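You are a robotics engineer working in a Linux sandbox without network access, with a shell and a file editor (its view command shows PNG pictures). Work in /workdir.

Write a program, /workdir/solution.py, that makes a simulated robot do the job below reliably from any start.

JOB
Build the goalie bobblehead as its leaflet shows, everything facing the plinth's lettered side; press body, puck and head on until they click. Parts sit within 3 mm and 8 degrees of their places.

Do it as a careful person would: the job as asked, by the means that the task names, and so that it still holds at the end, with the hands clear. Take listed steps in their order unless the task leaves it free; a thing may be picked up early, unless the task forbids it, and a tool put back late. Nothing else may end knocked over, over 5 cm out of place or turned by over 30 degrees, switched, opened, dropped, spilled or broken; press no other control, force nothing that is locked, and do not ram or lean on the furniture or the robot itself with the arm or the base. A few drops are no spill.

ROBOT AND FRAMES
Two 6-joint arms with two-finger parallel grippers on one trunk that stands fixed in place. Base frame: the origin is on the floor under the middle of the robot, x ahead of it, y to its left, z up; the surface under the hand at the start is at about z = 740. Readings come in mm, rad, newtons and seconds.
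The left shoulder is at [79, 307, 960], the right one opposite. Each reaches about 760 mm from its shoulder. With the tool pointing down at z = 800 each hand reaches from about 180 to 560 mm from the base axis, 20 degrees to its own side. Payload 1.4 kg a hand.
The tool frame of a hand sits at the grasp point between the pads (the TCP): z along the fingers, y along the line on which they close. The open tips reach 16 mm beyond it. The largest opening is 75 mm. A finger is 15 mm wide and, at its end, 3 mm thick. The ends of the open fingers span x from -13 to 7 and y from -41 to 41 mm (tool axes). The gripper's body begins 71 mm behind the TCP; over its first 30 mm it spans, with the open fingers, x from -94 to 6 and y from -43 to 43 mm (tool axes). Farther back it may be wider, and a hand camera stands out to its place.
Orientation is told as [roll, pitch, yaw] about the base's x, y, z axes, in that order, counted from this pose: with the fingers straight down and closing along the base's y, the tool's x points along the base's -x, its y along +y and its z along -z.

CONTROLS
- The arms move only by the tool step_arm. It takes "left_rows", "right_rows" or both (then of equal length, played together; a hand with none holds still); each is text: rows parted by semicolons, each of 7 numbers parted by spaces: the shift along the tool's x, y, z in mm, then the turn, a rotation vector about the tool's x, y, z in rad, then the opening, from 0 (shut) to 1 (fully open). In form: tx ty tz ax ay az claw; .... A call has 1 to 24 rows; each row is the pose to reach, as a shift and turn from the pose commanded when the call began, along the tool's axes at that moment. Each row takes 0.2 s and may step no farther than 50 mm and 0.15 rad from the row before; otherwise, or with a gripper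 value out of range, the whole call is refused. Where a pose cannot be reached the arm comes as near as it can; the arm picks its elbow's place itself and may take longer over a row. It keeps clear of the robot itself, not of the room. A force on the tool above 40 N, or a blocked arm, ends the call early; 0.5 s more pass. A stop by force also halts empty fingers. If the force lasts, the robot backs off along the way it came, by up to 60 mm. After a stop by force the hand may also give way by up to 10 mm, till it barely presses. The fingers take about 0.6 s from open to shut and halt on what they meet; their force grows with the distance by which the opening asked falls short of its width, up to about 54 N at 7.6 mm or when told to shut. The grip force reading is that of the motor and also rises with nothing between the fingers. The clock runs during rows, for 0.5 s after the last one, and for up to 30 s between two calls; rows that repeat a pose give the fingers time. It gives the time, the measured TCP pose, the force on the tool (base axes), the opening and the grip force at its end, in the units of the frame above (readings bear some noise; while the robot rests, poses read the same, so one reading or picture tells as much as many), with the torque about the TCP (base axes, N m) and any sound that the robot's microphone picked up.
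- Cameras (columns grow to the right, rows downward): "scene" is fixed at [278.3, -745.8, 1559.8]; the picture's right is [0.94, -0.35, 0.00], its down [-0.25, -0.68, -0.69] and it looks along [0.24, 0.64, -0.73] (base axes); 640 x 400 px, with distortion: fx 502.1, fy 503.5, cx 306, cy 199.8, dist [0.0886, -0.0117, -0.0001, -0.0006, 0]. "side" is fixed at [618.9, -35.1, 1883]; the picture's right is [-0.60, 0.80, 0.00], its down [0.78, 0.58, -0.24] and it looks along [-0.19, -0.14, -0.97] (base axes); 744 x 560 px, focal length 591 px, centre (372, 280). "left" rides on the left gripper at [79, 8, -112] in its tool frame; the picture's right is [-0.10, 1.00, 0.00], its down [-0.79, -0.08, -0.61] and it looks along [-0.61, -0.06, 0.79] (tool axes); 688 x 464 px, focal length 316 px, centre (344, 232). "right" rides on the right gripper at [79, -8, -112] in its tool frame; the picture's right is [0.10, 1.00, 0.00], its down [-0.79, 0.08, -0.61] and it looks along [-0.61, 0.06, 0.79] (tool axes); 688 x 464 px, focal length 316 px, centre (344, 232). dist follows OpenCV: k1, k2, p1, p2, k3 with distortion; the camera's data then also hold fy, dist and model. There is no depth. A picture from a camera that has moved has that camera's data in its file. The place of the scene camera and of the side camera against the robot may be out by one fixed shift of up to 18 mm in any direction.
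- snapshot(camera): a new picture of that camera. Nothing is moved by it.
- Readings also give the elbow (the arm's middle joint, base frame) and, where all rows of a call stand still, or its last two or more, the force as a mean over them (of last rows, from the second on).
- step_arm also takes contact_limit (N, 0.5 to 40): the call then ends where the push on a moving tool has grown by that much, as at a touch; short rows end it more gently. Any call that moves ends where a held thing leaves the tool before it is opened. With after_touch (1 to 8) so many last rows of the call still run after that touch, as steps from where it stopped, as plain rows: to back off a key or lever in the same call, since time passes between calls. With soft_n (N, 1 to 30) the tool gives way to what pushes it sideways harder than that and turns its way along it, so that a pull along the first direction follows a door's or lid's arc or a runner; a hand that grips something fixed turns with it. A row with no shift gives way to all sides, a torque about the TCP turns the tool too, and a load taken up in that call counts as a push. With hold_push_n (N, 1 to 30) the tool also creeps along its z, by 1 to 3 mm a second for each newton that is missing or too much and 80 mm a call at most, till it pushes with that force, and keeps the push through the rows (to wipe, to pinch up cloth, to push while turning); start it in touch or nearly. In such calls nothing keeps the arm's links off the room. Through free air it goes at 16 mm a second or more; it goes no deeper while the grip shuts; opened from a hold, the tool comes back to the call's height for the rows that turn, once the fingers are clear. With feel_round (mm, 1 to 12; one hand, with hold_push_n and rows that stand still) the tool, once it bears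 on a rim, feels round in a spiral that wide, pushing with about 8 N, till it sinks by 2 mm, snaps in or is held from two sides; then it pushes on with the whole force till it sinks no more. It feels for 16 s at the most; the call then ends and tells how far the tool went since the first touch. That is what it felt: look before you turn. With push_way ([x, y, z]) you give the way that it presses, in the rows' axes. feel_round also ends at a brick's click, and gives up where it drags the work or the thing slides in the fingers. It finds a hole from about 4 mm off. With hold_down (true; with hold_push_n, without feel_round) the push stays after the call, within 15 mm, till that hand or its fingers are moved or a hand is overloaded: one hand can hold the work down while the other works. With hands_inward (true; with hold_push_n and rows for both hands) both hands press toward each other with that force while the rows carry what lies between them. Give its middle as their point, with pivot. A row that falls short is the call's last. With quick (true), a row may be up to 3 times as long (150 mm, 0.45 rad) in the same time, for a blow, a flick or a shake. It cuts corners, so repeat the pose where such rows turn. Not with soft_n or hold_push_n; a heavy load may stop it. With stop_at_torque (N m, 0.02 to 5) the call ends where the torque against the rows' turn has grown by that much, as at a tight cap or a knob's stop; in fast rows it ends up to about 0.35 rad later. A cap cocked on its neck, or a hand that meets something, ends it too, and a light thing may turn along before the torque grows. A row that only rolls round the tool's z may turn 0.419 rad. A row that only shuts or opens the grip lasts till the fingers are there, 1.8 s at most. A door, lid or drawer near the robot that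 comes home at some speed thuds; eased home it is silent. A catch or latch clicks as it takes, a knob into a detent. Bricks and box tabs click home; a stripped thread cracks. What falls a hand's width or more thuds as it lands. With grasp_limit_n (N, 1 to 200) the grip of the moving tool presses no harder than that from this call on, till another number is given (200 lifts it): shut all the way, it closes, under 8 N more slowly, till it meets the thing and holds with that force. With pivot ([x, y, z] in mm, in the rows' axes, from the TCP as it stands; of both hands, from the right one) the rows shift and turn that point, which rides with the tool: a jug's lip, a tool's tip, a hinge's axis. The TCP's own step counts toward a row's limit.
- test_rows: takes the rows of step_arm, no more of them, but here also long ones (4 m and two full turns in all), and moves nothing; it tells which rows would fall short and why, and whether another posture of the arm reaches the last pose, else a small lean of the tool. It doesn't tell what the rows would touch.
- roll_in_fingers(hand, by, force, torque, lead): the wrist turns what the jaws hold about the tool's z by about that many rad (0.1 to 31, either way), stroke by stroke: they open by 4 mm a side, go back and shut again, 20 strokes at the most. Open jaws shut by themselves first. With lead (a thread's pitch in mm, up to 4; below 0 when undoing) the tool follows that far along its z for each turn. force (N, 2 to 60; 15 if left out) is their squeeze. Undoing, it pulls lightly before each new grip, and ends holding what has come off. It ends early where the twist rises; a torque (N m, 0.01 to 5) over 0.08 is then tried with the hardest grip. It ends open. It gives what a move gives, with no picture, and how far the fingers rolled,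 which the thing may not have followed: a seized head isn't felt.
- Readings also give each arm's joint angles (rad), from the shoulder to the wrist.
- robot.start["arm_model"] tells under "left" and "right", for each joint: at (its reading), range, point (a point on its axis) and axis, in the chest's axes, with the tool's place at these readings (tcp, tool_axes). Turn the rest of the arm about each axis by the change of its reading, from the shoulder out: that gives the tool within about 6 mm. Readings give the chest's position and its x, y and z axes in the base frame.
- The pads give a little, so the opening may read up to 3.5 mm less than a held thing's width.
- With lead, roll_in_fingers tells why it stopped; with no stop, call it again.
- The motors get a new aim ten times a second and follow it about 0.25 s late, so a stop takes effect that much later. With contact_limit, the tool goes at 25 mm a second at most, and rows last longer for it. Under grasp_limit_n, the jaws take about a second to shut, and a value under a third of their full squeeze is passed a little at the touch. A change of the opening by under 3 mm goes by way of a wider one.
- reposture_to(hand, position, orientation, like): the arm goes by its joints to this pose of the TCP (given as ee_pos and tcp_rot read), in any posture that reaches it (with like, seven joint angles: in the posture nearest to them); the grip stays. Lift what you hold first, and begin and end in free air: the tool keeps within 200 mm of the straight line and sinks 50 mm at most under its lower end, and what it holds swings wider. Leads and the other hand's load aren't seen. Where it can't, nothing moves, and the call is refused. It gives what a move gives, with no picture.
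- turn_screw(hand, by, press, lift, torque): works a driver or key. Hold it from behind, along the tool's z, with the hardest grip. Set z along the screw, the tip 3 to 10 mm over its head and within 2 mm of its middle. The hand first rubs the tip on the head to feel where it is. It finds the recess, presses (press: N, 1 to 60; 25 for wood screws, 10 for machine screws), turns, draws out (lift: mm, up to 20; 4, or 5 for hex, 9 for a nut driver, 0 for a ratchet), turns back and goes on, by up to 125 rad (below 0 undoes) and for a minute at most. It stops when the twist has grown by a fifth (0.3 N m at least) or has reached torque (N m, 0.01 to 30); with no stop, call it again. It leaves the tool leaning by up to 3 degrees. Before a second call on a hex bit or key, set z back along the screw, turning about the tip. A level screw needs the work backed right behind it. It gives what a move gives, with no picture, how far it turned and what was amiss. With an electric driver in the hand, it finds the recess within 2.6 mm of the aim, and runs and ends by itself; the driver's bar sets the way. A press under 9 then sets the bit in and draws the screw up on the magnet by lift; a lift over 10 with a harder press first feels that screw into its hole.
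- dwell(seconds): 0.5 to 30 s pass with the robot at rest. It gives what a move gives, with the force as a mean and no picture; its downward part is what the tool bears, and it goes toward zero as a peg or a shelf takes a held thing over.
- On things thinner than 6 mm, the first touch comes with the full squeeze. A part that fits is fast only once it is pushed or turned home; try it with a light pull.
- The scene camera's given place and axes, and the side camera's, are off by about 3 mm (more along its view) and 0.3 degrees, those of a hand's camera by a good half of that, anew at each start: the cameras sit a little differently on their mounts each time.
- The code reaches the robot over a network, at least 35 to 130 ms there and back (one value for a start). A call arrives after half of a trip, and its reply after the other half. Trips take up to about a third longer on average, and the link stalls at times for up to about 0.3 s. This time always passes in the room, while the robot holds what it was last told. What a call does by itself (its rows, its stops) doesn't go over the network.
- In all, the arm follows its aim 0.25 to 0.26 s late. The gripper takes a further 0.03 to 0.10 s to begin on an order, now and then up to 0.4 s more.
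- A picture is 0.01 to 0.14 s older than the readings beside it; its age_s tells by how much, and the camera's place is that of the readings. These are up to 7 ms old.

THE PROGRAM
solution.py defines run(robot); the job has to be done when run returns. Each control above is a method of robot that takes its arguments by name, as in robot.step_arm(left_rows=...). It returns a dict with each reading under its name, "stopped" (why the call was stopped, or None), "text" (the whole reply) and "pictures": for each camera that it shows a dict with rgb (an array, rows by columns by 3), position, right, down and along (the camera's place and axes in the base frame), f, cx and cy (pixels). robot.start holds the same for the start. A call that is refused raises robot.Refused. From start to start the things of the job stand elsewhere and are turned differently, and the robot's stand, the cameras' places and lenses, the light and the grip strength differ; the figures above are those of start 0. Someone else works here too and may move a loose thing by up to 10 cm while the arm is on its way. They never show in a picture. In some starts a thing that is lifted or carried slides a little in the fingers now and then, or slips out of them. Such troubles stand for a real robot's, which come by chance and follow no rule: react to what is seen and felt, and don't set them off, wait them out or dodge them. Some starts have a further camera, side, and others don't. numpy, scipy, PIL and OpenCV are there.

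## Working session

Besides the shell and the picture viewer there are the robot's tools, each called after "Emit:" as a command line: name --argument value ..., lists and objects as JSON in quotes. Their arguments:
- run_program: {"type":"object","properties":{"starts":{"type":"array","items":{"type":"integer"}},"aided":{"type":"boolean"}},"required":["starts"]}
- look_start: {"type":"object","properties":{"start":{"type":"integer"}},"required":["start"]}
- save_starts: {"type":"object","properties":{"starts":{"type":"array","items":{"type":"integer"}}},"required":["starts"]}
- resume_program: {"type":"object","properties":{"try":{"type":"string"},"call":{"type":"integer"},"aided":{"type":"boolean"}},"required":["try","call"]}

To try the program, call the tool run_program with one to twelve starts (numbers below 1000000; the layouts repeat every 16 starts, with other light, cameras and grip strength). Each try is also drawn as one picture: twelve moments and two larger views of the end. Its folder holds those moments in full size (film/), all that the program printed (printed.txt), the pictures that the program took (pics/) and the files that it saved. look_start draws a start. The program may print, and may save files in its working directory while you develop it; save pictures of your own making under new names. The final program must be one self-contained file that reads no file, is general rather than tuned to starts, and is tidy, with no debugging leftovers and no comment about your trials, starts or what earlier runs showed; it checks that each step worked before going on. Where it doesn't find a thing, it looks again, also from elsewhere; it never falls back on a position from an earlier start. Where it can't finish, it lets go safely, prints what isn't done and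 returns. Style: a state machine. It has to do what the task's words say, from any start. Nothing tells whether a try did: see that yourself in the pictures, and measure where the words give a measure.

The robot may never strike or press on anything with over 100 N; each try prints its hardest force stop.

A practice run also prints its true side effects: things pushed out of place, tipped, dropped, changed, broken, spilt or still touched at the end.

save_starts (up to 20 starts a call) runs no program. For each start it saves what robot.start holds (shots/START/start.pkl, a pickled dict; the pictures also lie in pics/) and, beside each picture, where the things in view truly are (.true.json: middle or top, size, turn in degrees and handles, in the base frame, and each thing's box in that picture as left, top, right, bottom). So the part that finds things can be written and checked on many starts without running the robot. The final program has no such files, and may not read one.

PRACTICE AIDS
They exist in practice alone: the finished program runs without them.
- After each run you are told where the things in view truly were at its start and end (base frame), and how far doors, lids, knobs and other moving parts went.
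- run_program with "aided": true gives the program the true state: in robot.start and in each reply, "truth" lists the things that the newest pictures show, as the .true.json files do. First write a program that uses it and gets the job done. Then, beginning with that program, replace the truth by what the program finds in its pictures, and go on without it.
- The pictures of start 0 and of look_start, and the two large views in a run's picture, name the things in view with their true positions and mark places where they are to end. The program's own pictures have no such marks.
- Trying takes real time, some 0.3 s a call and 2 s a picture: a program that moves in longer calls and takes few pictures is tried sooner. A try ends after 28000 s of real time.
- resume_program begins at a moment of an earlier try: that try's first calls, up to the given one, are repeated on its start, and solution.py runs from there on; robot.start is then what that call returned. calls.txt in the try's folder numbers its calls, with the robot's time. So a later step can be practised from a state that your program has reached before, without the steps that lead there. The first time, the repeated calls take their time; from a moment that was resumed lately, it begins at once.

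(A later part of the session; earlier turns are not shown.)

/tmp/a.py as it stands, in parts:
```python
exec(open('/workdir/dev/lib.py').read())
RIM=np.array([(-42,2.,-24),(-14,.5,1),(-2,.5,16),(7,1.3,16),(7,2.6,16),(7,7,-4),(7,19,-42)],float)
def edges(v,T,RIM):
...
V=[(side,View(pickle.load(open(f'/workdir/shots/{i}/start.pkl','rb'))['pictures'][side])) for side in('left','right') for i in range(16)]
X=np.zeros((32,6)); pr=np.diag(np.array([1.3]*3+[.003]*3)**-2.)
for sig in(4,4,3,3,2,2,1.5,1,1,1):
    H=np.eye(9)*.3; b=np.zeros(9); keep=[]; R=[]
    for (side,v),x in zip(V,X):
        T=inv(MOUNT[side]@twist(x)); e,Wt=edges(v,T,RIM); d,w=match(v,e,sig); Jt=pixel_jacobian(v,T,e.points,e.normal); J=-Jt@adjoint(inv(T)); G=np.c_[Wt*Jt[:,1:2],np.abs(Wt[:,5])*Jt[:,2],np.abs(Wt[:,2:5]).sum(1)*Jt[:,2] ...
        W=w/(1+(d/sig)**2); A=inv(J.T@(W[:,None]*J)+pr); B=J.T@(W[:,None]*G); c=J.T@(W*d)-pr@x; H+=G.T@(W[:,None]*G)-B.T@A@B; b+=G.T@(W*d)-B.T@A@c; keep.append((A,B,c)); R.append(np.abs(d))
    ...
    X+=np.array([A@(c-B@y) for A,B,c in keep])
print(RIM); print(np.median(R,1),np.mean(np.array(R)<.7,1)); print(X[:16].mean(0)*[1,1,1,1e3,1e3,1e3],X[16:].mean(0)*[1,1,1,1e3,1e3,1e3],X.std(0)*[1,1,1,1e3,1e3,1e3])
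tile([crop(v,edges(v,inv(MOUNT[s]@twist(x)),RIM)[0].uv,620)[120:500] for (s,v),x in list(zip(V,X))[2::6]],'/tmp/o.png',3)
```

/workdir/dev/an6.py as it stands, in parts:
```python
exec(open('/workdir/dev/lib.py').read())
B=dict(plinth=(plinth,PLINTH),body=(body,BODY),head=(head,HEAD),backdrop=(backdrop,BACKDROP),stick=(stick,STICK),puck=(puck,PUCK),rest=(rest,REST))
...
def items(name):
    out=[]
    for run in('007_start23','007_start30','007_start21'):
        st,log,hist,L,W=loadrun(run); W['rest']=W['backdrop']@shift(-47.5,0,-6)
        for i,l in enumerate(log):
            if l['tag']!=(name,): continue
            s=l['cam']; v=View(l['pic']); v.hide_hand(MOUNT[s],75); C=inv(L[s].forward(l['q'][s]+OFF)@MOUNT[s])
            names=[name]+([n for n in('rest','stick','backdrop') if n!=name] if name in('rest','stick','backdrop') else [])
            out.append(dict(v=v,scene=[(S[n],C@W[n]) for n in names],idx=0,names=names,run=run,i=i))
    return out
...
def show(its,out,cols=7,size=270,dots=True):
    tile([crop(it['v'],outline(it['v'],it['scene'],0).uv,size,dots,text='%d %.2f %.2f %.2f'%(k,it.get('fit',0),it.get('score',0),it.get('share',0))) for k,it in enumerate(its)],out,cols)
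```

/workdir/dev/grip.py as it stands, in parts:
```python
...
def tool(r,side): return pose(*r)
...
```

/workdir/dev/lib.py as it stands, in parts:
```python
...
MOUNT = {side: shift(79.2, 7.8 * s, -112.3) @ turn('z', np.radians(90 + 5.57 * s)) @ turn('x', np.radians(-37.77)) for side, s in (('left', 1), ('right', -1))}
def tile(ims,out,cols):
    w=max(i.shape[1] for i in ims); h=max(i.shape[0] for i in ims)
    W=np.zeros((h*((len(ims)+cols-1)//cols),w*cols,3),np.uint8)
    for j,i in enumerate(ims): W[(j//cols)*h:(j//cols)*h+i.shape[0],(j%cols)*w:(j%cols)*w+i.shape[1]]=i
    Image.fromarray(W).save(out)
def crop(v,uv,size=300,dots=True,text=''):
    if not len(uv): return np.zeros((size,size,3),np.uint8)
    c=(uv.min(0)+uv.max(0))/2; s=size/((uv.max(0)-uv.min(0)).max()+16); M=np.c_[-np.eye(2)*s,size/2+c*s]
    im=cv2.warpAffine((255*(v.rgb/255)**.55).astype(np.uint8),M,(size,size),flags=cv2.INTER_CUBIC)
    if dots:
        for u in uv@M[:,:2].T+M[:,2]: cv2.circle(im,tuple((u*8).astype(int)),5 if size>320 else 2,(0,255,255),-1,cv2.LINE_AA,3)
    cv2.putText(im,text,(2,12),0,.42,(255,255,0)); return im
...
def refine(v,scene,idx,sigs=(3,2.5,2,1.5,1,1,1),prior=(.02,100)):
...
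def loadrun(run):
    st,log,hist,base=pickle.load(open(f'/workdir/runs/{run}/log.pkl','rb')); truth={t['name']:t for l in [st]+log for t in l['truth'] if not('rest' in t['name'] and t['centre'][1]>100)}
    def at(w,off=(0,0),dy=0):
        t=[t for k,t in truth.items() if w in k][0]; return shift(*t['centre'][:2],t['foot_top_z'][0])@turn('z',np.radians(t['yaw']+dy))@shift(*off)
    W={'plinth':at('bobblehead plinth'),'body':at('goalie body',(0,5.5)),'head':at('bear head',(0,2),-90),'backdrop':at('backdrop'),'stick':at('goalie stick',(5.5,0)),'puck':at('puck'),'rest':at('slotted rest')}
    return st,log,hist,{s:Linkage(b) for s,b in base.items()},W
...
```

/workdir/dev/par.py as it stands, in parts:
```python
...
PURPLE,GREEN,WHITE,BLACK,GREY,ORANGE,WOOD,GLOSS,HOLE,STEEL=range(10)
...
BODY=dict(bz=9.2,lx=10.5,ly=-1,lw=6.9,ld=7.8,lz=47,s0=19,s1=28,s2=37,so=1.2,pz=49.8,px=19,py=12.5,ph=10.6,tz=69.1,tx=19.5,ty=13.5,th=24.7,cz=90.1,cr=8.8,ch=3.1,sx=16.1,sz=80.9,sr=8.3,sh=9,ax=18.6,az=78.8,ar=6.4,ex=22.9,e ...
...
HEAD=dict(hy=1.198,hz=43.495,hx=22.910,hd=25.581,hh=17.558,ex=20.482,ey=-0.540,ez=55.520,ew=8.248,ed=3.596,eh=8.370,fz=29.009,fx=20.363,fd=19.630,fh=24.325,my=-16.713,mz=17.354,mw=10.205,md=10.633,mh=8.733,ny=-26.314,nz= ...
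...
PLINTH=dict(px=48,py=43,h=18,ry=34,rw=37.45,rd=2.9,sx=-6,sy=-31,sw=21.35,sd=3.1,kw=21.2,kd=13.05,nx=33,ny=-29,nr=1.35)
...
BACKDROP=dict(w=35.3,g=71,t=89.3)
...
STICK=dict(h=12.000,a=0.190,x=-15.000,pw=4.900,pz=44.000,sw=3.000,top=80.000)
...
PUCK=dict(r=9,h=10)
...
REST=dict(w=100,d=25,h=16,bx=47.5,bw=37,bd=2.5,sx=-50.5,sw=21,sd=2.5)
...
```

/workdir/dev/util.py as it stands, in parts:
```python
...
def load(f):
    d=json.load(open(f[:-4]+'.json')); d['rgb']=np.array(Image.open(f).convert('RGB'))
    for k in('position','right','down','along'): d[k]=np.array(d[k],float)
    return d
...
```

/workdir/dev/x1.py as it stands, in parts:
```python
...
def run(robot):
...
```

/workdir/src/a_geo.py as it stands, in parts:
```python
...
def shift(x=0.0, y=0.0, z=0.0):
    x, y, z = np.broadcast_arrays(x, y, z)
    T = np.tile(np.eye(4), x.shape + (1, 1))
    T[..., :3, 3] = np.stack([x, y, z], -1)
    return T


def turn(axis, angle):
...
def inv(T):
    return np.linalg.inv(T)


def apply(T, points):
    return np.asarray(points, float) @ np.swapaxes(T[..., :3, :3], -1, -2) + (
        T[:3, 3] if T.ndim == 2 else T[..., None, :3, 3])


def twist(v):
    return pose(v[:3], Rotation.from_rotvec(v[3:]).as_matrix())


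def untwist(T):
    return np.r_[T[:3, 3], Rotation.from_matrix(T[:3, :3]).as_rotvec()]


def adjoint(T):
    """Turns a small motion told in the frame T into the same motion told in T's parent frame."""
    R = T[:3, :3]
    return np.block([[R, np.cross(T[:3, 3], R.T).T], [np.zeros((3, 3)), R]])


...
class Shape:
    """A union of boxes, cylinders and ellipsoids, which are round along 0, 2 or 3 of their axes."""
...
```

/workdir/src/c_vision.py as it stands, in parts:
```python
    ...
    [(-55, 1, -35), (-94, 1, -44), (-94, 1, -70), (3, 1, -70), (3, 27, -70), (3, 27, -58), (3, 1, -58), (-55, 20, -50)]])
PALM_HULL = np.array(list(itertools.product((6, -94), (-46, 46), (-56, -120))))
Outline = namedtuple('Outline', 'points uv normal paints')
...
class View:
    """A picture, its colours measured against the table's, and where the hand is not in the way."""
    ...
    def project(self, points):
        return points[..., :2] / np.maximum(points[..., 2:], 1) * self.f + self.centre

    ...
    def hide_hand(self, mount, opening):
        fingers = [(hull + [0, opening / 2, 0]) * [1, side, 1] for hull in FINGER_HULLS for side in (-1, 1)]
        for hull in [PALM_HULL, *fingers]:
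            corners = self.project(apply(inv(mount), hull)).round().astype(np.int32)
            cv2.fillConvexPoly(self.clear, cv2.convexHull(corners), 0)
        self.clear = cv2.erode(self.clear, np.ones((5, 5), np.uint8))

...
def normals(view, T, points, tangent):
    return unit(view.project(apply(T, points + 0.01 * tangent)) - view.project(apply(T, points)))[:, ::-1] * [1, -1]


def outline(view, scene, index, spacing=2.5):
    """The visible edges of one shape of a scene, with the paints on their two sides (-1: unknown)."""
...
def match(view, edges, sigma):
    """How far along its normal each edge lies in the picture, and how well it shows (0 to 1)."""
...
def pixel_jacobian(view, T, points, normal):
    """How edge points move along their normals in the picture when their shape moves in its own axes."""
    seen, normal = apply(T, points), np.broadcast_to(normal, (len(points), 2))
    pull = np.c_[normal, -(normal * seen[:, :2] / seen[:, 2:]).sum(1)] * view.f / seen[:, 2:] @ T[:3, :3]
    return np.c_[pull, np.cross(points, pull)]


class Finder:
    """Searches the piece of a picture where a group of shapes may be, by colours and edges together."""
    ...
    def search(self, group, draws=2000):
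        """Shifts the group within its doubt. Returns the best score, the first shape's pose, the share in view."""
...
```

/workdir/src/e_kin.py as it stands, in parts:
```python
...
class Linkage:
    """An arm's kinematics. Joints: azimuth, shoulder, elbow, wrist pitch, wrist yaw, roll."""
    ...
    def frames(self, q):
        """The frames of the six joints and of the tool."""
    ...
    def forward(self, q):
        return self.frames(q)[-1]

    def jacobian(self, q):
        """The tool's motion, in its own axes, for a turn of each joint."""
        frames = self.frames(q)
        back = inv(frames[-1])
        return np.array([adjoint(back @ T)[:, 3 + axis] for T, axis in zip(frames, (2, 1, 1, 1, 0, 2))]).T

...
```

View /tmp/o.png

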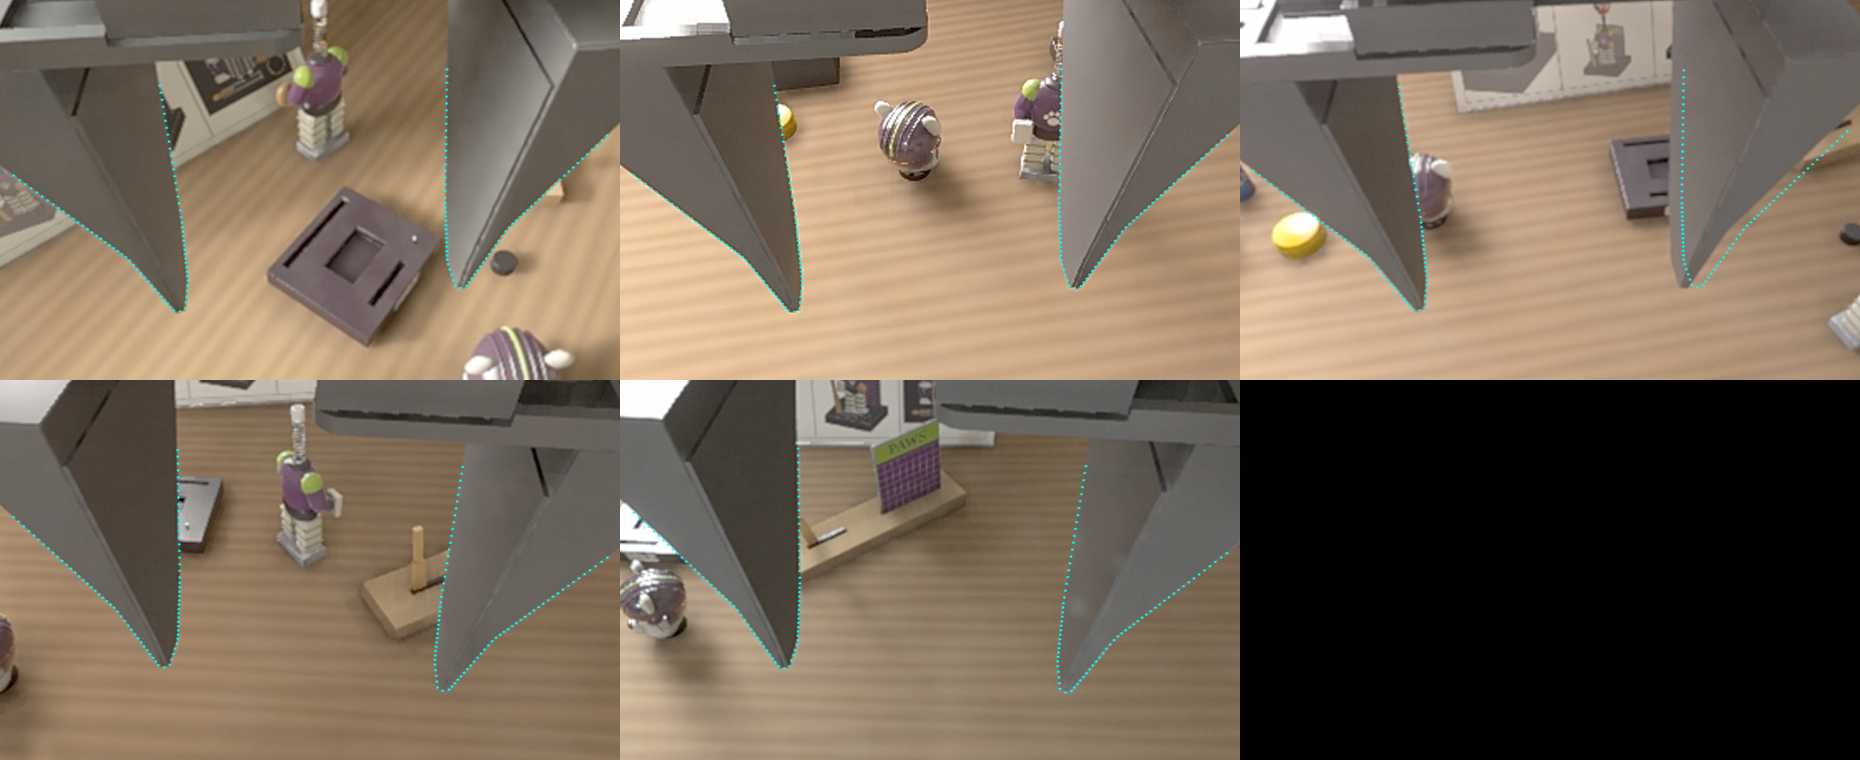

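```bash
cd /workdir; cp /tmp/a.py dev/an7.py; python3 - <<'E'
s=open('/tmp/a.py').read()
s=s.replace("X=np.zeros((32,6)); pr=np.diag(np.array([1.3]*3+[.003]*3)**-2.)","X=np.zeros((32,7)); pr=np.diag(np.array([1.3,1.3,2.5]+[.003]*3+[.02])**-2.)*.3")
s=s.replace("RIM=np.array([(-42,2.,-24),(-14,.5,1),(-2,.5,16),(7,1.3,16),(7,2.6,16),(7,7,-4),(7,19,-42)],float)","RIM=np.array([(-42,2.,-24),(-14,-.6,1),(-2,-.5,14),(7,-.1,14),(7,2.5,14),(7,7.2,-12.4),(7,19.6,-42)],float)")
s=s.replace("for sig in(4,4,3,3,","for sig in(9,8,6,4,3,3,").replace("T=inv(MOUNT[side]@twist(x));","v.f=316.1*(1+x[6]); T=inv(MOUNT[side]@twist(x[:6]));").replace("J=-Jt@adjoint(inv(T));","J=np.c_[-Jt@adjoint(inv(T)),((e.uv-v.centre)*e.normal).sum(1)];").replace("1e3,1e3,1e3]","1e3,1e3,1e3,100]")
s=s[:s.index('tile([crop')]+"print(X[:,2],X[:,6]*100)"
open('/tmp/a.py','w').write(s)
E
time python3 /tmp/a.py
```

```text
[[-42.     1.68 -24.  ]
 [-14.    -0.97   1.  ]
 [ -2.    -0.8   14.22]
 [  7.    -0.45  14.22]
 [  7.     2.12  14.22]
 [  7.     6.87 -12.06]
 [  7.    19.45 -42.  ]]
[0.12 0.21 0.13 0.11 0.14 0.1  0.12 0.11 0.1  0.08 0.16 0.16 0.13 0.14 0.1  0.1  0.11 0.09 0.14 0.08 0.14 0.16 0.16 0.17 0.18 0.11 0.19 0.28 0.27 0.15 0.14 0.11] [0.99 0.95 0.99 0.96 0.91 0.99 0.97 0.95 0.97 0.96 0.94 0.95 1.   0.92 0.98 0.96 0.95 0.99 0.94 1.   0.96 0.94 0.94 0.96 0.95 0.97 0.96 0.87 0.91 0.99 0.97 0.96]
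[-0.03 -0.61  0.06  0.2  -1.08 -1.26  0.43] [ 0.06 -0.03  0.89  0.48 -1.9   0.81  0.29] [1.29 1.01 1.46 1.25 1.44 1.99 0.69]
[ 2.25  2.3  -0.41 -0.32 -1.18  0.07  0.73  1.97  0.62 -1.08 -0.35 -1.15  0.14  0.05 -2.31 -0.39  2.21  0.29 -1.19 -0.19  3.79  2.48 -1.3   0.26  2.35 -1.03  0.18  0.02  0.82  3.55  0.9   1.03] [ 1.27 -0.21  1.17  1.16 -0.59  0.75  0.78  1.15  0.7   0.27 -0.09  0.76 -0.14 -0.29 -0.29  0.56  0.76 -0.   -0.47 -0.29  0.5   1.46 -0.44 -0.58  1.52 -0.14  0.3   0.79 -0.51  1.19 -0.72  1.22]
real	0m1.632s
user	0m1.640s
sys	0m0.204s
```

```bash
cd /workdir; cat > src/f_belief.py <<'E'

# ---------------------------------------------------------------- what is believed to be where

SIDES = {'left': 1, 'right': -1}
MOUNT = {side: shift(79.2, 7.8 * s, -112.3) @ turn('z', np.radians(90 + 5.57 * s)) @ turn('x', np.radians(-37.77))
         for side, s in SIDES.items()}
FREE = 1e4


def doubt(across, up, tilt, yaw):
    return np.array([across, across, up, tilt, tilt, yaw])


class Belief:
    """A Kalman filter over a tree of frames: arm, hand and camera of each side, and the things.

    A frame's six unknowns are a small motion in its own axes; an arm's are the errors of its joints.
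    The hand's frame holds what those errors do not explain, which fades as the arm moves on.
    """
    JOINT_DOUBT = np.array([0.025, 0.012, 0.012, 0.015, 0.025, 0.025])
    HAND_DOUBT = doubt(1.2, 1.2, 0.006, 0.006)

    def __init__(self, linkages):
        names = [side + end for side in SIDES for end in (' arm', '', ' camera')] + list(SHAPES)
        self.block = {name: slice(6 * i, 6 * i + 6) for i, name in enumerate(names)}
        self.P, self.total = np.zeros((6 * len(names),) * 2), np.zeros(6 * len(names))
        self.linkage, self.joints, self.parent, self.local = linkages, {}, {}, {}
        for side in SIDES:
            self.joints[side] = np.zeros(6)
            self.loosen(side + ' arm', self.JOINT_DOUBT)
            self.put(side, side + ' arm', np.eye(4), self.HAND_DOUBT)
            self.put(side + ' camera', side, MOUNT[side], doubt(1.3, 2.2, 0.004, 0.004))

    def locate(self, name):
        """A frame's pose in the world, and how it moves in its own axes with each unknown."""
        motion = np.zeros((6, len(self.P)))
        if name == 'world':
            return np.eye(4), motion
        if name.endswith(' arm'):
            side = name.split()[0]
            T = self.linkage[side].forward(self.joints[side] + self.reading(side))
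            motion[:, self.block[name]] = self.linkage[side].jacobian(self.joints[side] + self.reading(side))
            return T, motion
        T, above = self.locate(self.parent[name])
        motion[:, self.block[name]] = np.eye(6)
        return T @ self.local[name], motion + adjoint(inv(self.local[name])) @ above

    def reading(self, side):
        return self.readings[side]

    def between(self, base, name):
        (A, a), (B, b) = self.locate(base), self.locate(name)
        return inv(A) @ B, b - adjoint(inv(B) @ A) @ a

    def pose(self, name, base='world'):
        return self.between(base, name)[0]

    def spread(self, name, base):
        motion = self.between(base, name)[1]
        return motion @ self.P @ motion.T

    def scene(self, base, names):
        return [(SHAPES[name], self.pose(name, base)) for name in names]

    def loosen(self, name, sigma):
        self.P[self.block[name], self.block[name]] += np.diag(np.square(sigma))

    def put(self, name, parent, T, sigma):
        self.parent[name], self.local[name] = parent, T
        self.P[self.block[name]] = self.P[:, self.block[name]] = 0
        self.loosen(name, sigma)

    def attach(self, name, parent):
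        change = np.eye(len(self.P))
        self.local[name], change[self.block[name]] = self.between(parent, name)
        self.parent[name], self.P = parent, change @ self.P @ change.T

    def arm_moved(self, side, joints):
        keep = np.exp(-np.abs(joints - self.readings[side]).sum() / 1.5 - 0.01)
        self.readings[side], self.local[side] = joints, twist(keep * untwist(self.local[side]))
        self.P[self.block[side]] *= keep
        self.P[:, self.block[side]] *= keep
        self.loosen(side, self.HAND_DOUBT * np.sqrt(1 - keep ** 2))

    def moved(self, x):
        other = copy.copy(self)
        other.P, other.total, other.parent, other.readings = self.P.copy(), self.total + x, dict(self.parent), dict(self.readings)
        other.joints = {side: q + x[self.block[side + ' arm']] for side, q in self.joints.items()}
        other.local = {name: T @ twist(x[self.block[name]]) for name, T in self.local.items()}
        return other

    def weigh(self, A, weight, miss):
        """The most likely unknowns x and their covariance, given that A x should come to miss."""
        P = np.linalg.solve(np.eye(len(self.P)) + self.P @ (A.T * weight) @ A, self.P)
        return P @ (A.T * weight) @ miss, (P + P.T) / 2

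    def told(self, name, base, T, sigma):
        """The belief after learning a frame's pose against another, to sigma along its own axes."""
        now, A = self.between(base, name)
        x, P = self.weigh(A, 1 / np.square(sigma), untwist(inv(now) @ T))
        other = self.moved(x)
        other.P = P
        return other

    def fitted(self, view, camera, outlines, guess, sigmas):
        """The belief after laying outlines on a picture's edges, and the share of each that lies on one."""
        x, P, shares = guess.total - self.total, self.P, {}
        for sigma in sigmas:
            trial, rows = self.moved(x), {}
            for name, edges in outlines(trial).items():
                if len(edges.uv) > 8:
                    T, motion = trial.between(camera, name)
                    miss, merit = match(view, edges, sigma)
                    A = pixel_jacobian(view, T, edges.points, edges.normal) @ motion
                    rows[name] = A, miss + A @ x, merit * min(1, 60 / len(miss)) * 2.0, merit
            if not rows:
                break
            A, miss, weight, _ = map(np.concatenate, zip(*rows.values()))
            for _ in range(4):
                x, P = self.weigh(A, weight / (1 + ((miss - A @ x) / (0.5 * sigma)) ** 2), miss)
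            shares = {name: np.mean((np.abs(miss - A @ x) < 0.8) & (merit > 0.1)) for name, (A, miss, _, merit) in rows.items()}
        other = self.moved(x)
        other.P = P
        return other, shares

E
cat >> src/c_vision.py <<'E'

def finger_outline(view, T, opening):
    """The silhouettes of the two fingers, for a hand whose pose before the camera is T."""
    pieces = []
    for side in (-1, 1):
        rim = (FINGER_RIM + [0, opening / 2, 0]) * [1, side, 1]
        for a, b in zip(rim, rim[1:]):
            t = np.linspace(0, 1, int(np.linalg.norm(b - a) / 1.6) + 2)[1:-1, None]
            pieces.append((a + t * (b - a), (b - a) * np.ones_like(t), np.tile([BLACK, -1][::side], t.shape)))
    points, tangent, paints = map(np.vstack, zip(*pieces))
    return Outline(points, view.project(apply(T, points)), normals(view, T, points, tangent), paints)

E
python3 - <<'E'
s=open('/workdir/src/c_vision.py').read()
s=s.replace("PALM_HULL = np","FINGER_RIM = np.array([(-42, 1.8, -24), (-14, -0.8, 1), (-2, -0.65, 14.1), (7, -0.3, 14.1), (7, 2.3, 14.1),\n                       (7, 7.0, -12.2), (7, 19.5, -42)])\nPALM_HULL = np")
open('/workdir/src/c_vision.py','w').write(s)
s=open('/workdir/src/f_belief.py').read()
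s=s.replace("""            T = self.linkage[side].forward(self.joints[side] + self.reading(side))
            motion[:, self.block[name]] = self.linkage[side].jacobian(self.joints[side] + self.reading(side))
            return T, motion
""","""            linkage, q = self.linkage[side], self.readings[side] + self.errors[side]
            motion[:, self.block[name]] = linkage.jacobian(q)
            return linkage.forward(q), motion
""").replace("""    def reading(self, side):
        return self.readings[side]

""","").replace("self.linkage, self.joints, self.parent, self.local = linkages, {}, {}, {}","self.linkage, self.readings, self.errors, self.parent, self.local = linkages, {}, {}, {}, {}").replace("self.joints[side] = np.zeros(6)","self.readings[side], self.errors[side] = np.zeros((2, 6))").replace("other.joints = {side: q + x[self.block[side + ' arm']] for side, q in self.joints.items()}","other.errors = {side: q + x[self.block[side + ' arm']] for side, q in self.errors.items()}")
open('/workdir/src/f_belief.py','w').write(s)
E
cat > dev/an8.py <<'E'
exec(open('/workdir/dev/lib.py').read())
B_=dict(plinth=(plinth,PLINTH),body=(body,BODY),head=(head,HEAD),backdrop=(backdrop,BACKDROP),stick=(stick,STICK),puck=(puck,PUCK),rest=(rest,REST))
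SHAPES={k:Shape(f(p)) for k,(f,p) in B_.items()}
exec(open('/workdir/src/f_belief.py').read())
OFF=np.array([0,.018,-.018,.03,0,0])
def see(b,v,side,groups):
    cam=side+' camera'; guess=b; names=[]; info={}
    for g in groups:
        trial=guess
        for _ in range(2):
            sc=trial.scene(cam,g); score,T,share=Finder(v,sc,trial.spread(g[0],cam)).search(sc); trial=trial.told(g[0],cam,T,doubt(2,2,.03,.03))
        info[g[0]]=(score,share)
        if share>.25 and score>.25*share: guess=trial; names+=g
    b2,sh=b.fitted(v,cam,lambda t:{n:outline(v,t.scene(cam,names),i) for i,n in enumerate(names)},guess,(2.5,2,1.5,1,1))
    return b2,info,sh
def replay(run,corr=lambda L,q,cmd:q+OFF):
    st,log,hist,L,W=loadrun(run); b=Belief(L); out=[]
    for n in('plinth','body','head','puck'): b.put(n,'world',W[n],doubt(2,.1,.001,.02))
    b.put('rest','world',W['backdrop']@shift(-47.5,0,-6),doubt(2,.1,.001,.02)); b.put('backdrop','rest',shift(47.5,0,6),doubt(.5,.3,.015,.005)); b.put('stick','rest',shift(-50.5,0,7),doubt(.5,.3,.015,.005))
    for s in SIDES:
        v=View(st['pictures'][s]); b,sh=b.fitted(v,s+' camera',lambda t:{s:finger_outline(v,t.pose(s,s+' camera'),75)},b,(9,8,6,4,3,2,1.5,1,1))
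    for i,l in enumerate(log):
        n=l['tag'][0]; s=l['cam']
        if n not in SHAPES: continue
        b.arm_moved(s,corr(L[s],l['q'][s],l['cmd'][s])); v=View(l['pic']); v.hide_hand(b.local[s+' camera'],75); g=['rest','backdrop','stick'] if n in('rest','backdrop','stick') else [n]
        T0=b.pose(n,s+' camera'); b,info,sh=see(b,v,s,[g]); names=[n]+[k for k in g if k!=n]; sc=b.scene(s+' camera',names)
        out.append(dict(v=v,scene=sc,idx=0,name=n,names=names,run=run,i=i,side=s,q=l['q'][s],cmd=l['cmd'][s],fit=sh.get(n,0),score=info[g[0]][0],share=info[g[0]][1],inn=untwist(inv(T0)@sc[0][1]),mount=b.local[s+' camera']))
    return out,b,W,L
def show(its,out,cols=7,size=270,dots=True):
    tile([crop(it['v'],np.vstack([outline(it['v'],it['scene'],k).uv for k in range(len(it['scene']))]),size,dots,text='%d %.2f %.2f %.2f'%(k,it.get('fit',0),it.get('score',0),it.get('share',0))) for k,it in enumerate(its)],out,cols)
E
cat > /tmp/a.py <<'E'
exec(open('/workdir/dev/an8.py').read())
for run in('007_start23','007_start30','007_start21'):
    t=time.time(); out,b,W,L=replay(run); print(run,time.time()-t,b.errors['right']*1000,b.errors['left']*1000)
    print({n:untwist(inv(W[n])@b.pose(n))[[0,1,2,5]]*[1,1,1,57] for n in W if n!='rest'})
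    for n in SHAPES:
        o=[x for x in out if x['name']==n]
        if o: print(n,'inn',np.sqrt(np.mean([x['inn']**2 for x in o[2*(n=='plinth'):]],0))*[1,1,1,57,57,57],'fit',np.sort([x['fit'] for x in o])[:4],'score',np.sort([x['score']/x['share'] for x in o])[:4])
    if run[-2:]=='30': show(out,'/tmp/o.png',10,190)
E
time python3 /tmp/a.py
```

```text
007_start23 10.392725944519043 [-23.7  -15.07  21.26  -3.76 -31.02 -23.72] [ -7.2  -15.53  22.69 -23.31 -12.35  10.9 ]
{'plinth': array([ 1.93, -4.57, -0.01, -0.62]), 'body': array([-2.74,  5.27,  0.  , -0.64]), 'head': array([-1.31, -4.69,  0.02, -0.04]), 'backdrop': array([ 7.02, -6.91, -0.02, -0.9 ]), 'stick': array([ 7.52, -5.06,  0.7 , -0.9 ]), 'puck': array([ 2.92, -0.15,  0.  , -0.  ])}
plinth inn [1.88 1.86 1.1  0.4  0.27 0.22] fit [0.8  0.81 0.81 0.82] score [0.66 0.68 0.72 0.72]
body inn [2.48 2.64 1.15 0.12 0.07 0.42] fit [0.72 0.72 0.74 0.74] score [0.5  0.5  0.51 0.53]
head inn [0.96 7.71 3.19 0.54 0.16 0.14] fit [0.67] score [0.69]
backdrop inn [1.78 1.46 0.2  0.2  0.33 0.24] fit [0.84 0.86 0.88] score [0.41 0.59 0.77]
stick inn [1.31 1.88 0.86 0.29 0.16 0.37] fit [0.68 0.72 0.78 0.8 ] score [0.42 0.42 0.58 0.75]
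puck inn [2.78 2.52 0.77 0.06 0.27 0.11] fit [0.77 0.93 0.97] score [0.71 0.84 0.85]
rest inn [3.82 3.04 0.87 0.18 0.23 0.53] fit [0.72 0.76 0.81 0.96] score [0.43 0.51 0.51 0.6 ]
007_start30 13.290814638137817 [-11.46 -13.79  18.22   4.14  -4.06 -49.79] [ -6.32 -17.78  20.19  -9.01 -17.83   5.  ]
{'plinth': array([ 2.6 , -5.33, -0.02, -0.36]), 'body': array([ 1.49, -7.63, -0.  , -0.87]), 'head': array([ 2.06,  3.43,  0.09, -0.54]), 'backdrop': array([ 4.26, -7.81,  0.01, -0.17]), 'stick': array([ 4.11, -7.37,  0.31,  0.02]), 'puck': array([ 7.3 ,  1.11, -0.02,  0.  ])}
plinth inn [2.38 2.09 1.34 0.3  0.32 0.2 ] fit [0.71 0.73 0.74 0.75] score [0.46 0.59 0.63 0.64]
body inn [1.79 5.1  1.14 0.28 0.18 0.4 ] fit [0.66 0.67 0.71 0.72] score [0.41 0.48 0.49 0.54]
head inn [1.43 3.06 2.1  0.15 0.12 0.14] fit [0.39 0.45 0.47 0.5 ] score [0.43 0.43 0.46 0.47]
backdrop inn [1.57 2.03 1.1  0.29 0.37 0.23] fit [0.58 0.73 0.74] score [0.59 0.65 0.69]
stick inn [1.36 1.12 1.58 0.32 0.46 0.31] fit [0.43 0.72 0.74 0.79] score [0.5  0.61 0.75 0.8 ]
puck inn [5.19 2.65 1.7  0.21 0.26 0.02] fit [0.61 0.65 0.73] score [0.64 0.75 0.78]
rest inn [3.26 5.11 2.18 0.53 0.34 0.16] fit [0.69 0.75 0.81 0.88] score [0.47 0.57 0.63 0.68]
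007_start21 12.882831573486328 [ -8.95 -11.82  13.9   11.28   1.09  -3.21] [-10.87 -32.42  -5.87 -22.77  49.07   4.83]
{'plinth': array([ 2.51, -5.52, -0.06, -0.87]), 'body': array([ 0.28, -4.13,  0.04, -0.24]), 'head': array([ 8.68, -3.84,  0.03, -0.78]), 'backdrop': array([  2.18, -12.44,   0.07,  -1.07]), 'stick': array([  2.03, -10.68,   0.47,  -0.74]), 'puck': array([-5.27,  4.24, -0.03, -0.  ])}
plinth inn [4.54 1.82 6.35 0.58 0.58 0.29] fit [0.5  0.52 0.54 0.57] score [0.52 0.61 0.61 0.62]
body inn [1.37 3.86 2.08 0.16 0.28 0.23] fit [0.71 0.71 0.73 0.74] score [0.38 0.42 0.49 0.53]
head inn [7.99 4.73 2.84 0.26 0.24 0.35] fit [0.74 0.77] score [0.59 0.67]
backdrop inn [1.73 1.47 1.23 0.3  0.46 0.23] fit [0.69 0.69 0.98] score [0.61 0.68 0.82]
stick inn [1.81 1.61 1.08 0.17 0.31 0.17] fit [0.71 0.73 0.78 0.83] score [0.55 0.7  0.78 0.84]
puck inn [3.66 3.05 1.8  0.23 0.13 0.1 ] fit [0.83 0.87 0.91] score [0.82 0.85 0.87]
rest inn [2.71 6.84 0.69 0.33 0.43 0.33] fit [0.75 0.78 0.83 0.86] score [0.51 0.57 0.62 0.68]
real	0m38.440s
user	1m5.786s
sys	0m1.929s
```

View /tmp/o.png

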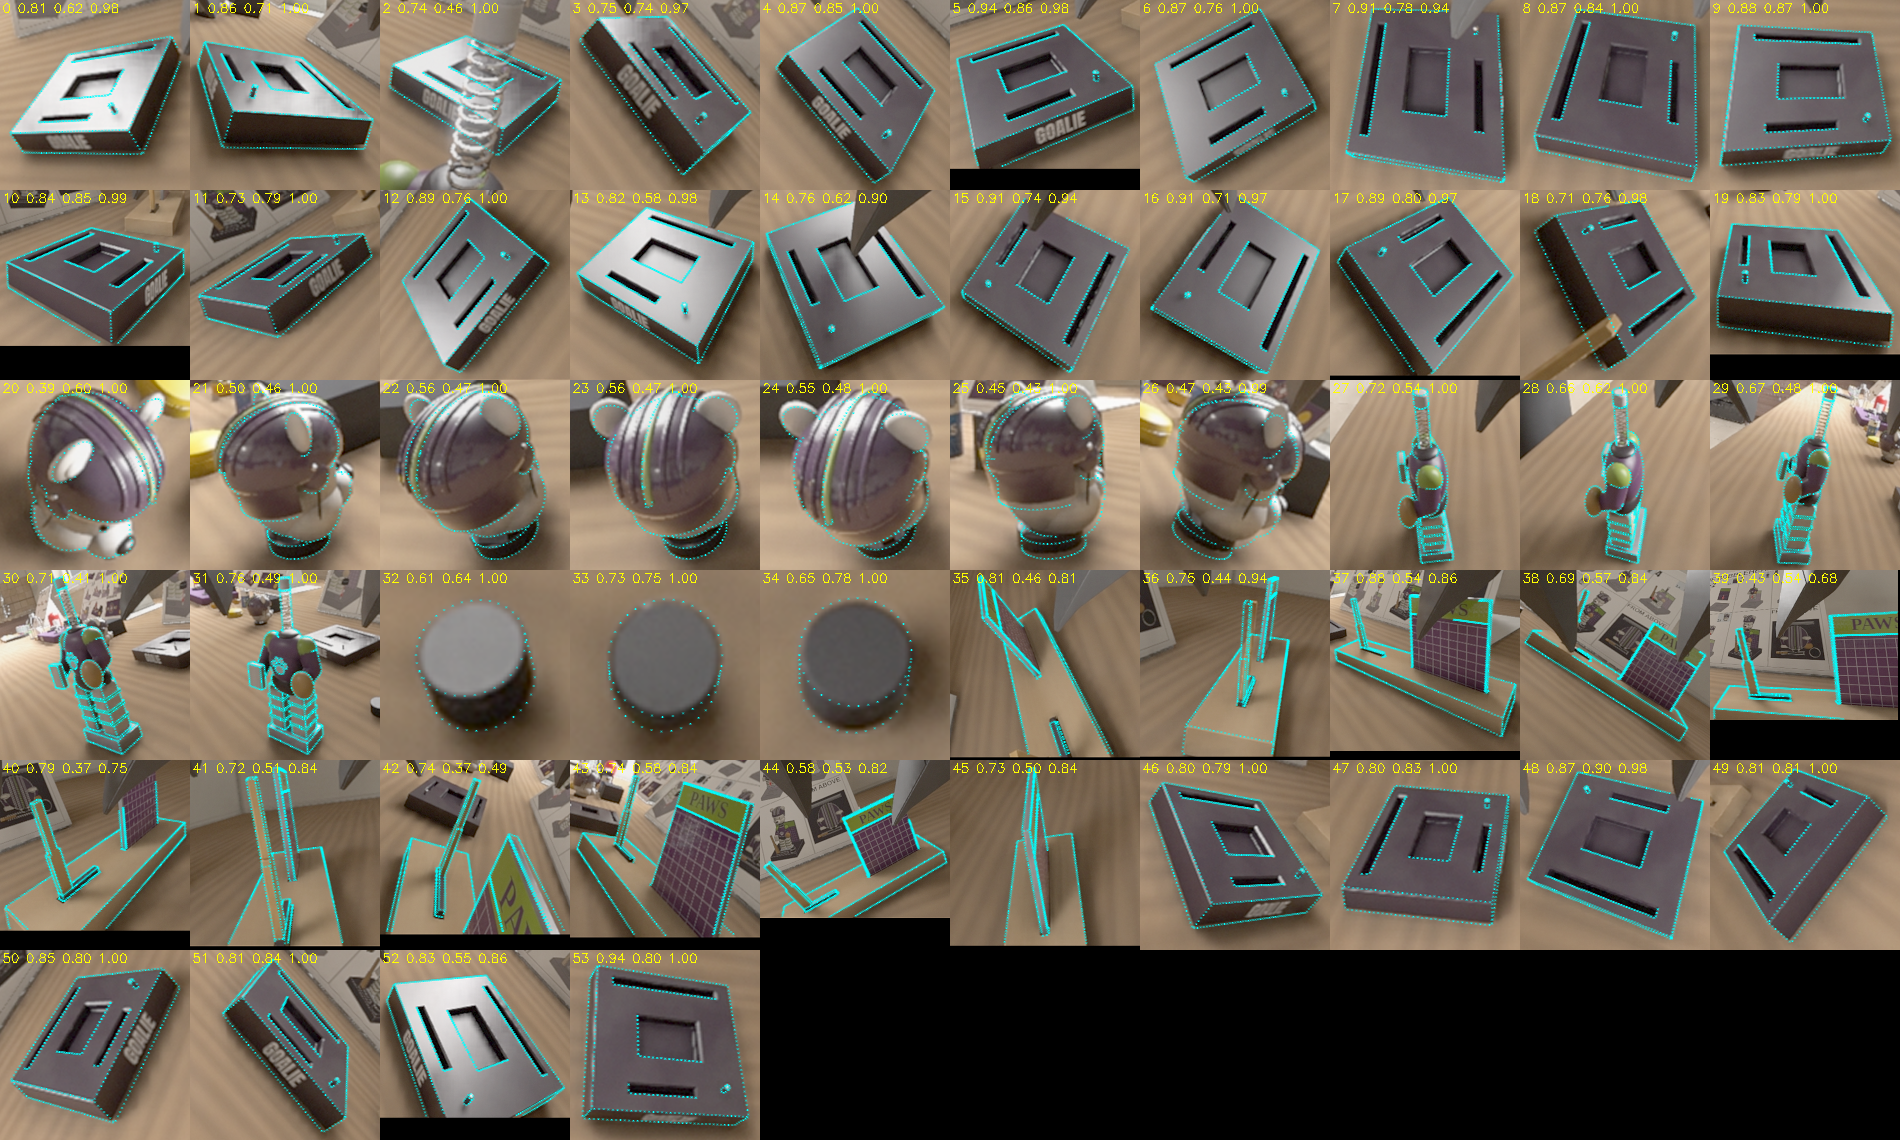

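```bash
cd /workdir; cat > /tmp/a.py <<'E'
exec(open('/workdir/dev/an8.py').read())
D=[]
for run in('007_start23','007_start30','007_start21'):
    out,b,W,L=replay(run); st=loadrun(run)[0]; W['rest']=W['backdrop']@shift(-47.5,0,-6); fing={}
    for s in SIDES:
        v=View(st['pictures'][s]); c=Belief(L); c,sh=c.fitted(v,s+' camera',lambda t:{s:finger_outline(v,t.pose(s,s+' camera'),75)},c,(9,8,6,4,3,2,1.5,1,1)); fing[s]=(c.local[s+' camera'],c.spread(s+' camera',s))
    for it in out:
        n=it['name']; sc=it['scene']
        if n in('stick','backdrop','rest'): sc=[sc[it['names'].index(k)] for k in('rest','backdrop','stick')]; n='rest'
        sc,fit,H=refine(it['v'],sc,list(range(len(sc))),(3,2,1.5,1,1,1),(.005,30)); N=sum(len(outline(it['v'],sc,k).uv) for k in range(len(sc)))
        D.append(dict(run=run,n=n,s=it['side'],q=it['q'],cmd=it['cmd'],T=sc[0][1],fit=fit,H=H*min(1,60/N)*4,W=W[n],L=L[it['side']].base,fing=fing[it['side']]))
pickle.dump(D,open('/tmp/fits.pkl','wb'))
E
python3 /tmp/a.py; cat > dev/an9.py <<'E'
exec(open('/workdir/dev/an8.py').read())
D=pickle.load(open('/tmp/fits.pkl','rb'))
def torque(L,q):
    F=L.frames(q); masses=[(1,(0,0,130),1.3),(2,(0,0,130),1.0),(3,(-30,0,60),.6),(6,(-44,0,-110),.9)]; t=np.zeros(6)
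    for j,ax in enumerate((2,1,1,1,0,2)):
        for k,p,m in masses:
            if k>=j: t[j]+=np.cross(apply(F[k],p)-F[j][:3,3],[0,0,-m*9.81e-3])@F[j][:3,ax]
    return t
def regress(use,say=True):
    keys={}; rows=[]
    for d in D:
        L=Linkage(d['L']); q=d['q']; tool=L.forward(q+OFF); M,PM=d['fing']; T0=inv(tool@M)@d['W']; r=untwist(inv(T0)@d['T']); J=-adjoint(inv(d['W'])@tool)@L.jacobian(q+OFF); a=(d['run'],d['s']); tq=torque(L,q); mid=apply(T0,SHAPES[d['n']].middle)
        cols={('o',a):(J,[.03]*6),('m',a):(-adjoint(inv(T0))@np.linalg.cholesky(PM),[1]*6),('p',d['run'],d['n']):(np.eye(6)[:,[0,1,5]],[1.,1.,.01 if d['n']!='puck' else 9]),('z',d['n']):(np.r_[T0[:3,:3].T@mid,0,0,0][:,None],[.03 if d['n'] in('head','body','puck') else .001])}
        opt={'b':(J*np.clip((d['cmd']-q)/.006,-1,1),[.01]*6),'g':((J*tq)[:,1:6],[.01,.01,.03,.03,.05]),'h':((J*np.tanh(tq/.12))[:,3:6],[.01]*3),'f':(np.r_[T0[2,:3]*mid[2],0,0,0][:,None],[.02]),'s':(J*(q-[0,.5,1.7,.5,0,0]),[.02]*6),
             't':(-adjoint(inv(d['W'])@shift(*L.base))[:,[0,1,2,3,4]],[2,2,2,.01,.01]),'k':(np.hstack([-adjoint(inv(d['W'])@F) for F in L.frames(q)[1:7]]),([1]*3+[.01]*3)*6)}
        for c in use: cols[(c.lower(),a if c.isupper() else 0)]=opt[c.lower()]
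        for k,(c,sg) in cols.items(): keys.setdefault(k,(sum(len(x[1]) for x in keys.values()),sg))
        Ad=adjoint(inv(d['W'])@tool); rows.append((cols,r,inv(inv(d['H']+1e-6*np.eye(6))+Ad@np.diag(np.array([.7]*3+[.004]*3)**2)@Ad.T)))
    sg=np.concatenate([x[1] for x in keys.values()]); A=np.zeros((len(rows),6,len(sg)))
    for a,(cols,_,_) in zip(A,rows):
        for k,(c,s) in cols.items(): a[:,keys[k][0]:keys[k][0]+len(s)]=c
    w=np.ones(len(rows))
    for _ in range(5):
        Hh=sum(k*a.T@h@a for k,a,(_,r,h) in zip(w,A,rows))+np.diag(sg**-2.); x=np.linalg.solve(Hh,sum(k*a.T@h@r for k,a,(_,r,h) in zip(w,A,rows)))
        res=np.array([r-a@x for a,(_,r,h) in zip(A,rows)]); chi=np.array([e@h@e for e,(_,r,h) in zip(res,rows)]); w=1/(1+chi/20)
    k=np.array([d['n']=='plinth' for d in D]); print(use,'chi',chi.mean().round(1),np.median(chi).round(1),'plinth rms',res[k].std(0)*[1,1,1,57,57,57],'evidence',round((20*np.log1p(chi/20)).sum()+((x/sg)**2).sum()+np.linalg.slogdet(Hh*np.outer(sg,sg))[1]))
    if say:
        for k,(i,s) in keys.items():
            if k[0] not in 'mp': print('   ',k,(x[i:i+len(s)]*np.where(np.array(s)<.1,1000,1)).round(1))
    return chi
if __name__=='__main__':
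    for use in('','b','g','bg','bgh','bghf','bghF','bghs','bghS','bght','bghT','bghk','bghK','BGH'): regress(use,use in('bghF',))
E
python3 dev/an9.py
```

```text
 chi 23.7 13.8 plinth rms [2.16 1.95 1.79 0.98 0.53 0.36] evidence 2684
b chi 18.4 9.2 plinth rms [1.72 1.81 1.64 0.98 0.54 0.33] evidence 2325
g chi 21.4 12.0 plinth rms [2.14 1.61 1.82 0.97 0.55 0.37] evidence 2444
bg chi 17.3 7.5 plinth rms [1.66 1.66 1.65 0.98 0.55 0.33] evidence 2167
bgh chi 17.2 7.3 plinth rms [1.62 1.66 1.66 0.97 0.55 0.33] evidence 2170
bghf chi 17.1 7.3 plinth rms [1.6  1.64 1.67 0.98 0.55 0.33] evidence 2171
bghF chi 16.8 7.2 plinth rms [1.59 1.57 1.69 0.97 0.55 0.32] evidence 2177
    ('o', ('007_start23', 'right')) [-22.4  -6.3   2.8  -2.1 -31.2 -24.4]
    ('z', 'plinth') [1.3]
    ('b', 0) [-3.5 -1.9 -0.1 -1.  -1.  -1.9]
    ('g', 0) [  0.1   0.8   8.8 -21.3   0. ]
    ('h', 0) [0.8 2.9 0. ]
    ('f', ('007_start23', 'right')) [-0.]
    ('z', 'head') [-38.6]
    ('z', 'body') [-7.6]
    ('z', 'puck') [22.3]
    ('z', 'rest') [-2.7]
    ('o', ('007_start23', 'left')) [ -0.6 -12.6  14.1 -27.5  -8.2  14.2]
    ('f', ('007_start23', 'left')) [4.4]
    ('o', ('007_start30', 'right')) [ -7.6  -6.4   0.7   2.7  -2.3 -49.7]
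    ('f', ('007_start30', 'right')) [1.8]
    ('o', ('007_start30', 'left')) [ -3.3 -15.3  13.  -19.1 -18.8   4.5]
    ('f', ('007_start30', 'left')) [7.9]
    ('o', ('007_start21', 'right')) [-6.2 -6.2 -1.4  9.5  1.9 -5.1]
    ('f', ('007_start21', 'right')) [0.4]
    ('o', ('007_start21', 'left')) [  1.1 -35.6  10.6 -65.8  67.2   0.6]
    ('f', ('007_start21', 'left')) [9.5]
bghs chi 16.5 8.0 plinth rms [1.69 1.65 1.77 0.96 0.57 0.35] evidence 2054
bghS chi 14.5 6.3 plinth rms [1.42 1.64 1.11 0.96 0.56 0.37] evidence 2013
bght chi 11.8 3.5 plinth rms [1.46 1.59 1.4  0.96 0.52 0.33] evidence 1579
bghT chi 10.4 2.8 plinth rms [1.37 1.65 1.2  0.93 0.49 0.3 ] evidence 1518
bghk chi 16.2 5.9 plinth rms [1.56 1.67 1.71 0.99 0.52 0.32] evidence 2105
bghK chi 12.8 5.1 plinth rms [1.26 1.67 1.3  0.91 0.53 0.32] evidence 2085
BGH chi 15.6 6.3 plinth rms [1.38 1.64 1.28 1.   0.54 0.34] evidence 2273
```

```bash
cd /workdir; cat > /tmp/a.py <<'E'
__name__='x'; exec(open('/workdir/dev/an9.py').read())
chi=regress('bghT'); print([(d['run'][-2:],d['s'],d['n'],round(c),round(d['fit'],2)) for d,c in zip(D,chi) if c>25])
D=[d for d,c in zip(D,chi) if c<40]
for u in ('bght','bghT','bghtf','bghts','bghtk','bgt','bt','gt','t'): regress(u,u in('bght',))
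for r in('007_start23','007_start30','007_start21'):
    st,log,hist,L,W=loadrun(r); print(st['chest position'],st['chest axes'],L['right'].base,L['left'].base)
E
python3 /tmp/a.py
```

```text
bghT chi 10.4 2.8 plinth rms [1.37 1.65 1.2  0.93 0.49 0.3 ] evidence 1518
    ('o', ('007_start23', 'right')) [-11.3 -16.   18.   -0.1 -31.3 -22.2]
    ('z', 'plinth') [2.7]
    ('b', 0) [-3.3 -1.7 -0.3 -0.7 -0.9 -1.4]
    ('g', 0) [0.5 0.5 7.7 7.  0. ]
    ('h', 0) [1.7 2.5 0. ]
    ('t', ('007_start23', 'right')) [ 7.5 -1.3 -1.6  1.4 -8.7]
    ('z', 'head') [-27.5]
    ('z', 'body') [-0.]
    ('z', 'puck') [22.5]
    ('z', 'rest') [-0.4]
    ('o', ('007_start23', 'left')) [  1.3  -9.8  16.9 -30.5  -3.7   6. ]
    ('t', ('007_start23', 'left')) [  0.    0.2  -0.1   0.9 -13.8]
    ('o', ('007_start30', 'right')) [ -2.4  -2.9  25.6  -3.6  -7.1 -46. ]
    ('t', ('007_start30', 'right')) [  8.1   1.   -0.2  -2.  -24.1]
    ('o', ('007_start30', 'left')) [ -1.8 -16.6  16.  -20.4 -18.5   3.3]
    ('t', ('007_start30', 'left')) [ 0.9  0.9  0.1 -2.7 -4.6]
    ('o', ('007_start21', 'right')) [-0.6 -5.1 20.   4.8  1.1 -3.7]
    ('t', ('007_start21', 'right')) [  9.1  -0.1  -0.5   1.7 -18.4]
    ('o', ('007_start21', 'left')) [  7.  -32.3  -8.9 -57.2  63.5   0.2]
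    ('t', ('007_start21', 'left')) [-3.3  0.9 -0.7  2.6 -3. ]
[('23', 'right', 'plinth', 56, np.float64(0.88)), ('23', 'left', 'plinth', 38, np.float64(0.83)), ('30', 'right', 'plinth', 33, np.float64(0.75)), ('30', 'right', 'plinth', 107, np.float64(0.81)), ('30', 'right', 'head', 113, np.float64(0.64)), ('30', 'right', 'head', 151, np.float64(0.5)), ('30', 'right', 'head', 82, np.float64(0.47)), ('30', 'right', 'puck', 28, np.float64(0.94)), ('21', 'right', 'plinth', 30, np.float64(0.78)), ('21', 'left', 'plinth', 119, np.float64(0.83)), ('21', 'left', 'plinth', 40, np.float64(0.89)), ('21', 'left', 'plinth', 64, np.float64(0.59)), ('21', 'left', 'plinth', 68, np.float64(0.91)), ('21', 'left', 'plinth', 27, np.float64(0.73)), ('21', 'left', 'plinth', 36, np.float64(0.59))]
bght chi 6.6 3.2 plinth rms [1.43 1.5  0.98 0.58 0.38 0.29] evidence 1281
    ('o', ('007_start23', 'right')) [-17.7 -10.9  20.9  -3.7 -32.5 -20.4]
    ('z', 'plinth') [3.4]
    ('b', 0) [-3.3 -1.6 -0.2 -0.5 -1.1 -1.4]
    ('g', 0) [0.7 0.8 7.8 6.8 0. ]
    ('h', 0) [1.7 3.1 0. ]
    ('t', 0) [  8.2   2.   -1.1   0.2 -17.2]
    ('z', 'head') [-32.8]
    ('z', 'body') [1.5]
    ('z', 'puck') [24.6]
    ('z', 'rest') [-0.3]
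    ('o', ('007_start23', 'left')) [-11.3 -18.   25.7 -28.8  -3.3   1.3]
    ('o', ('007_start30', 'right')) [ -6.4 -13.1  23.4   0.1  -5.5 -47.3]
    ('o', ('007_start30', 'left')) [-12.2 -22.4  28.7 -19.5 -13.8  -5.4]
    ('o', ('007_start21', 'right')) [ -5.5 -10.6  19.1   6.4   0.6  -2.7]
    ('o', ('007_start21', 'left')) [ -9.4 -42.2  26.1 -69.5  66.1 -14.1]
bghT chi 5.6 2.5 plinth rms [1.34 1.43 0.83 0.56 0.34 0.24] evidence 1228
bghtf chi 6.6 3.2 plinth rms [1.42 1.48 0.98 0.58 0.38 0.29] evidence 1280
bghts chi 6.5 3.3 plinth rms [1.4  1.5  0.96 0.58 0.38 0.3 ] evidence 1304
bghtk chi 6.3 3.1 plinth rms [1.38 1.49 0.94 0.56 0.38 0.29] evidence 1315
bgt chi 6.6 3.5 plinth rms [1.43 1.49 0.97 0.58 0.39 0.29] evidence 1283
bt chi 7.8 4.5 plinth rms [1.61 1.49 1.04 0.58 0.37 0.3 ] evidence 1398
gt chi 9.5 6.2 plinth rms [1.89 1.52 1.24 0.56 0.4  0.33] evidence 1520
t chi 11.0 7.6 plinth rms [2.06 1.63 1.25 0.58 0.38 0.35] evidence 1642
[0.0, 0.1, 959.9] [[1.0, 0.0, 0.0], [0.0, 1.0, 0.0], [0.0, 0.0, 1.0]] [  60.  -299.9  959.9] [ 60.  300.1 959.9]
[-0.0, -0.0, 960.1] [[1.0, 0.0, 0.0], [0.0, 1.0, 0.0], [0.0, 0.0, 1.0]] [  60.  -300.   960.1] [ 60.  300.  960.1]
[0.1, -0.1, 960.0] [[1.0, 0.0, 0.0], [0.0, 1.0, 0.0], [0.0, 0.0, 1.0]] [  60.1 -300.1  960. ] [ 60.1 299.9 960. ]
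```

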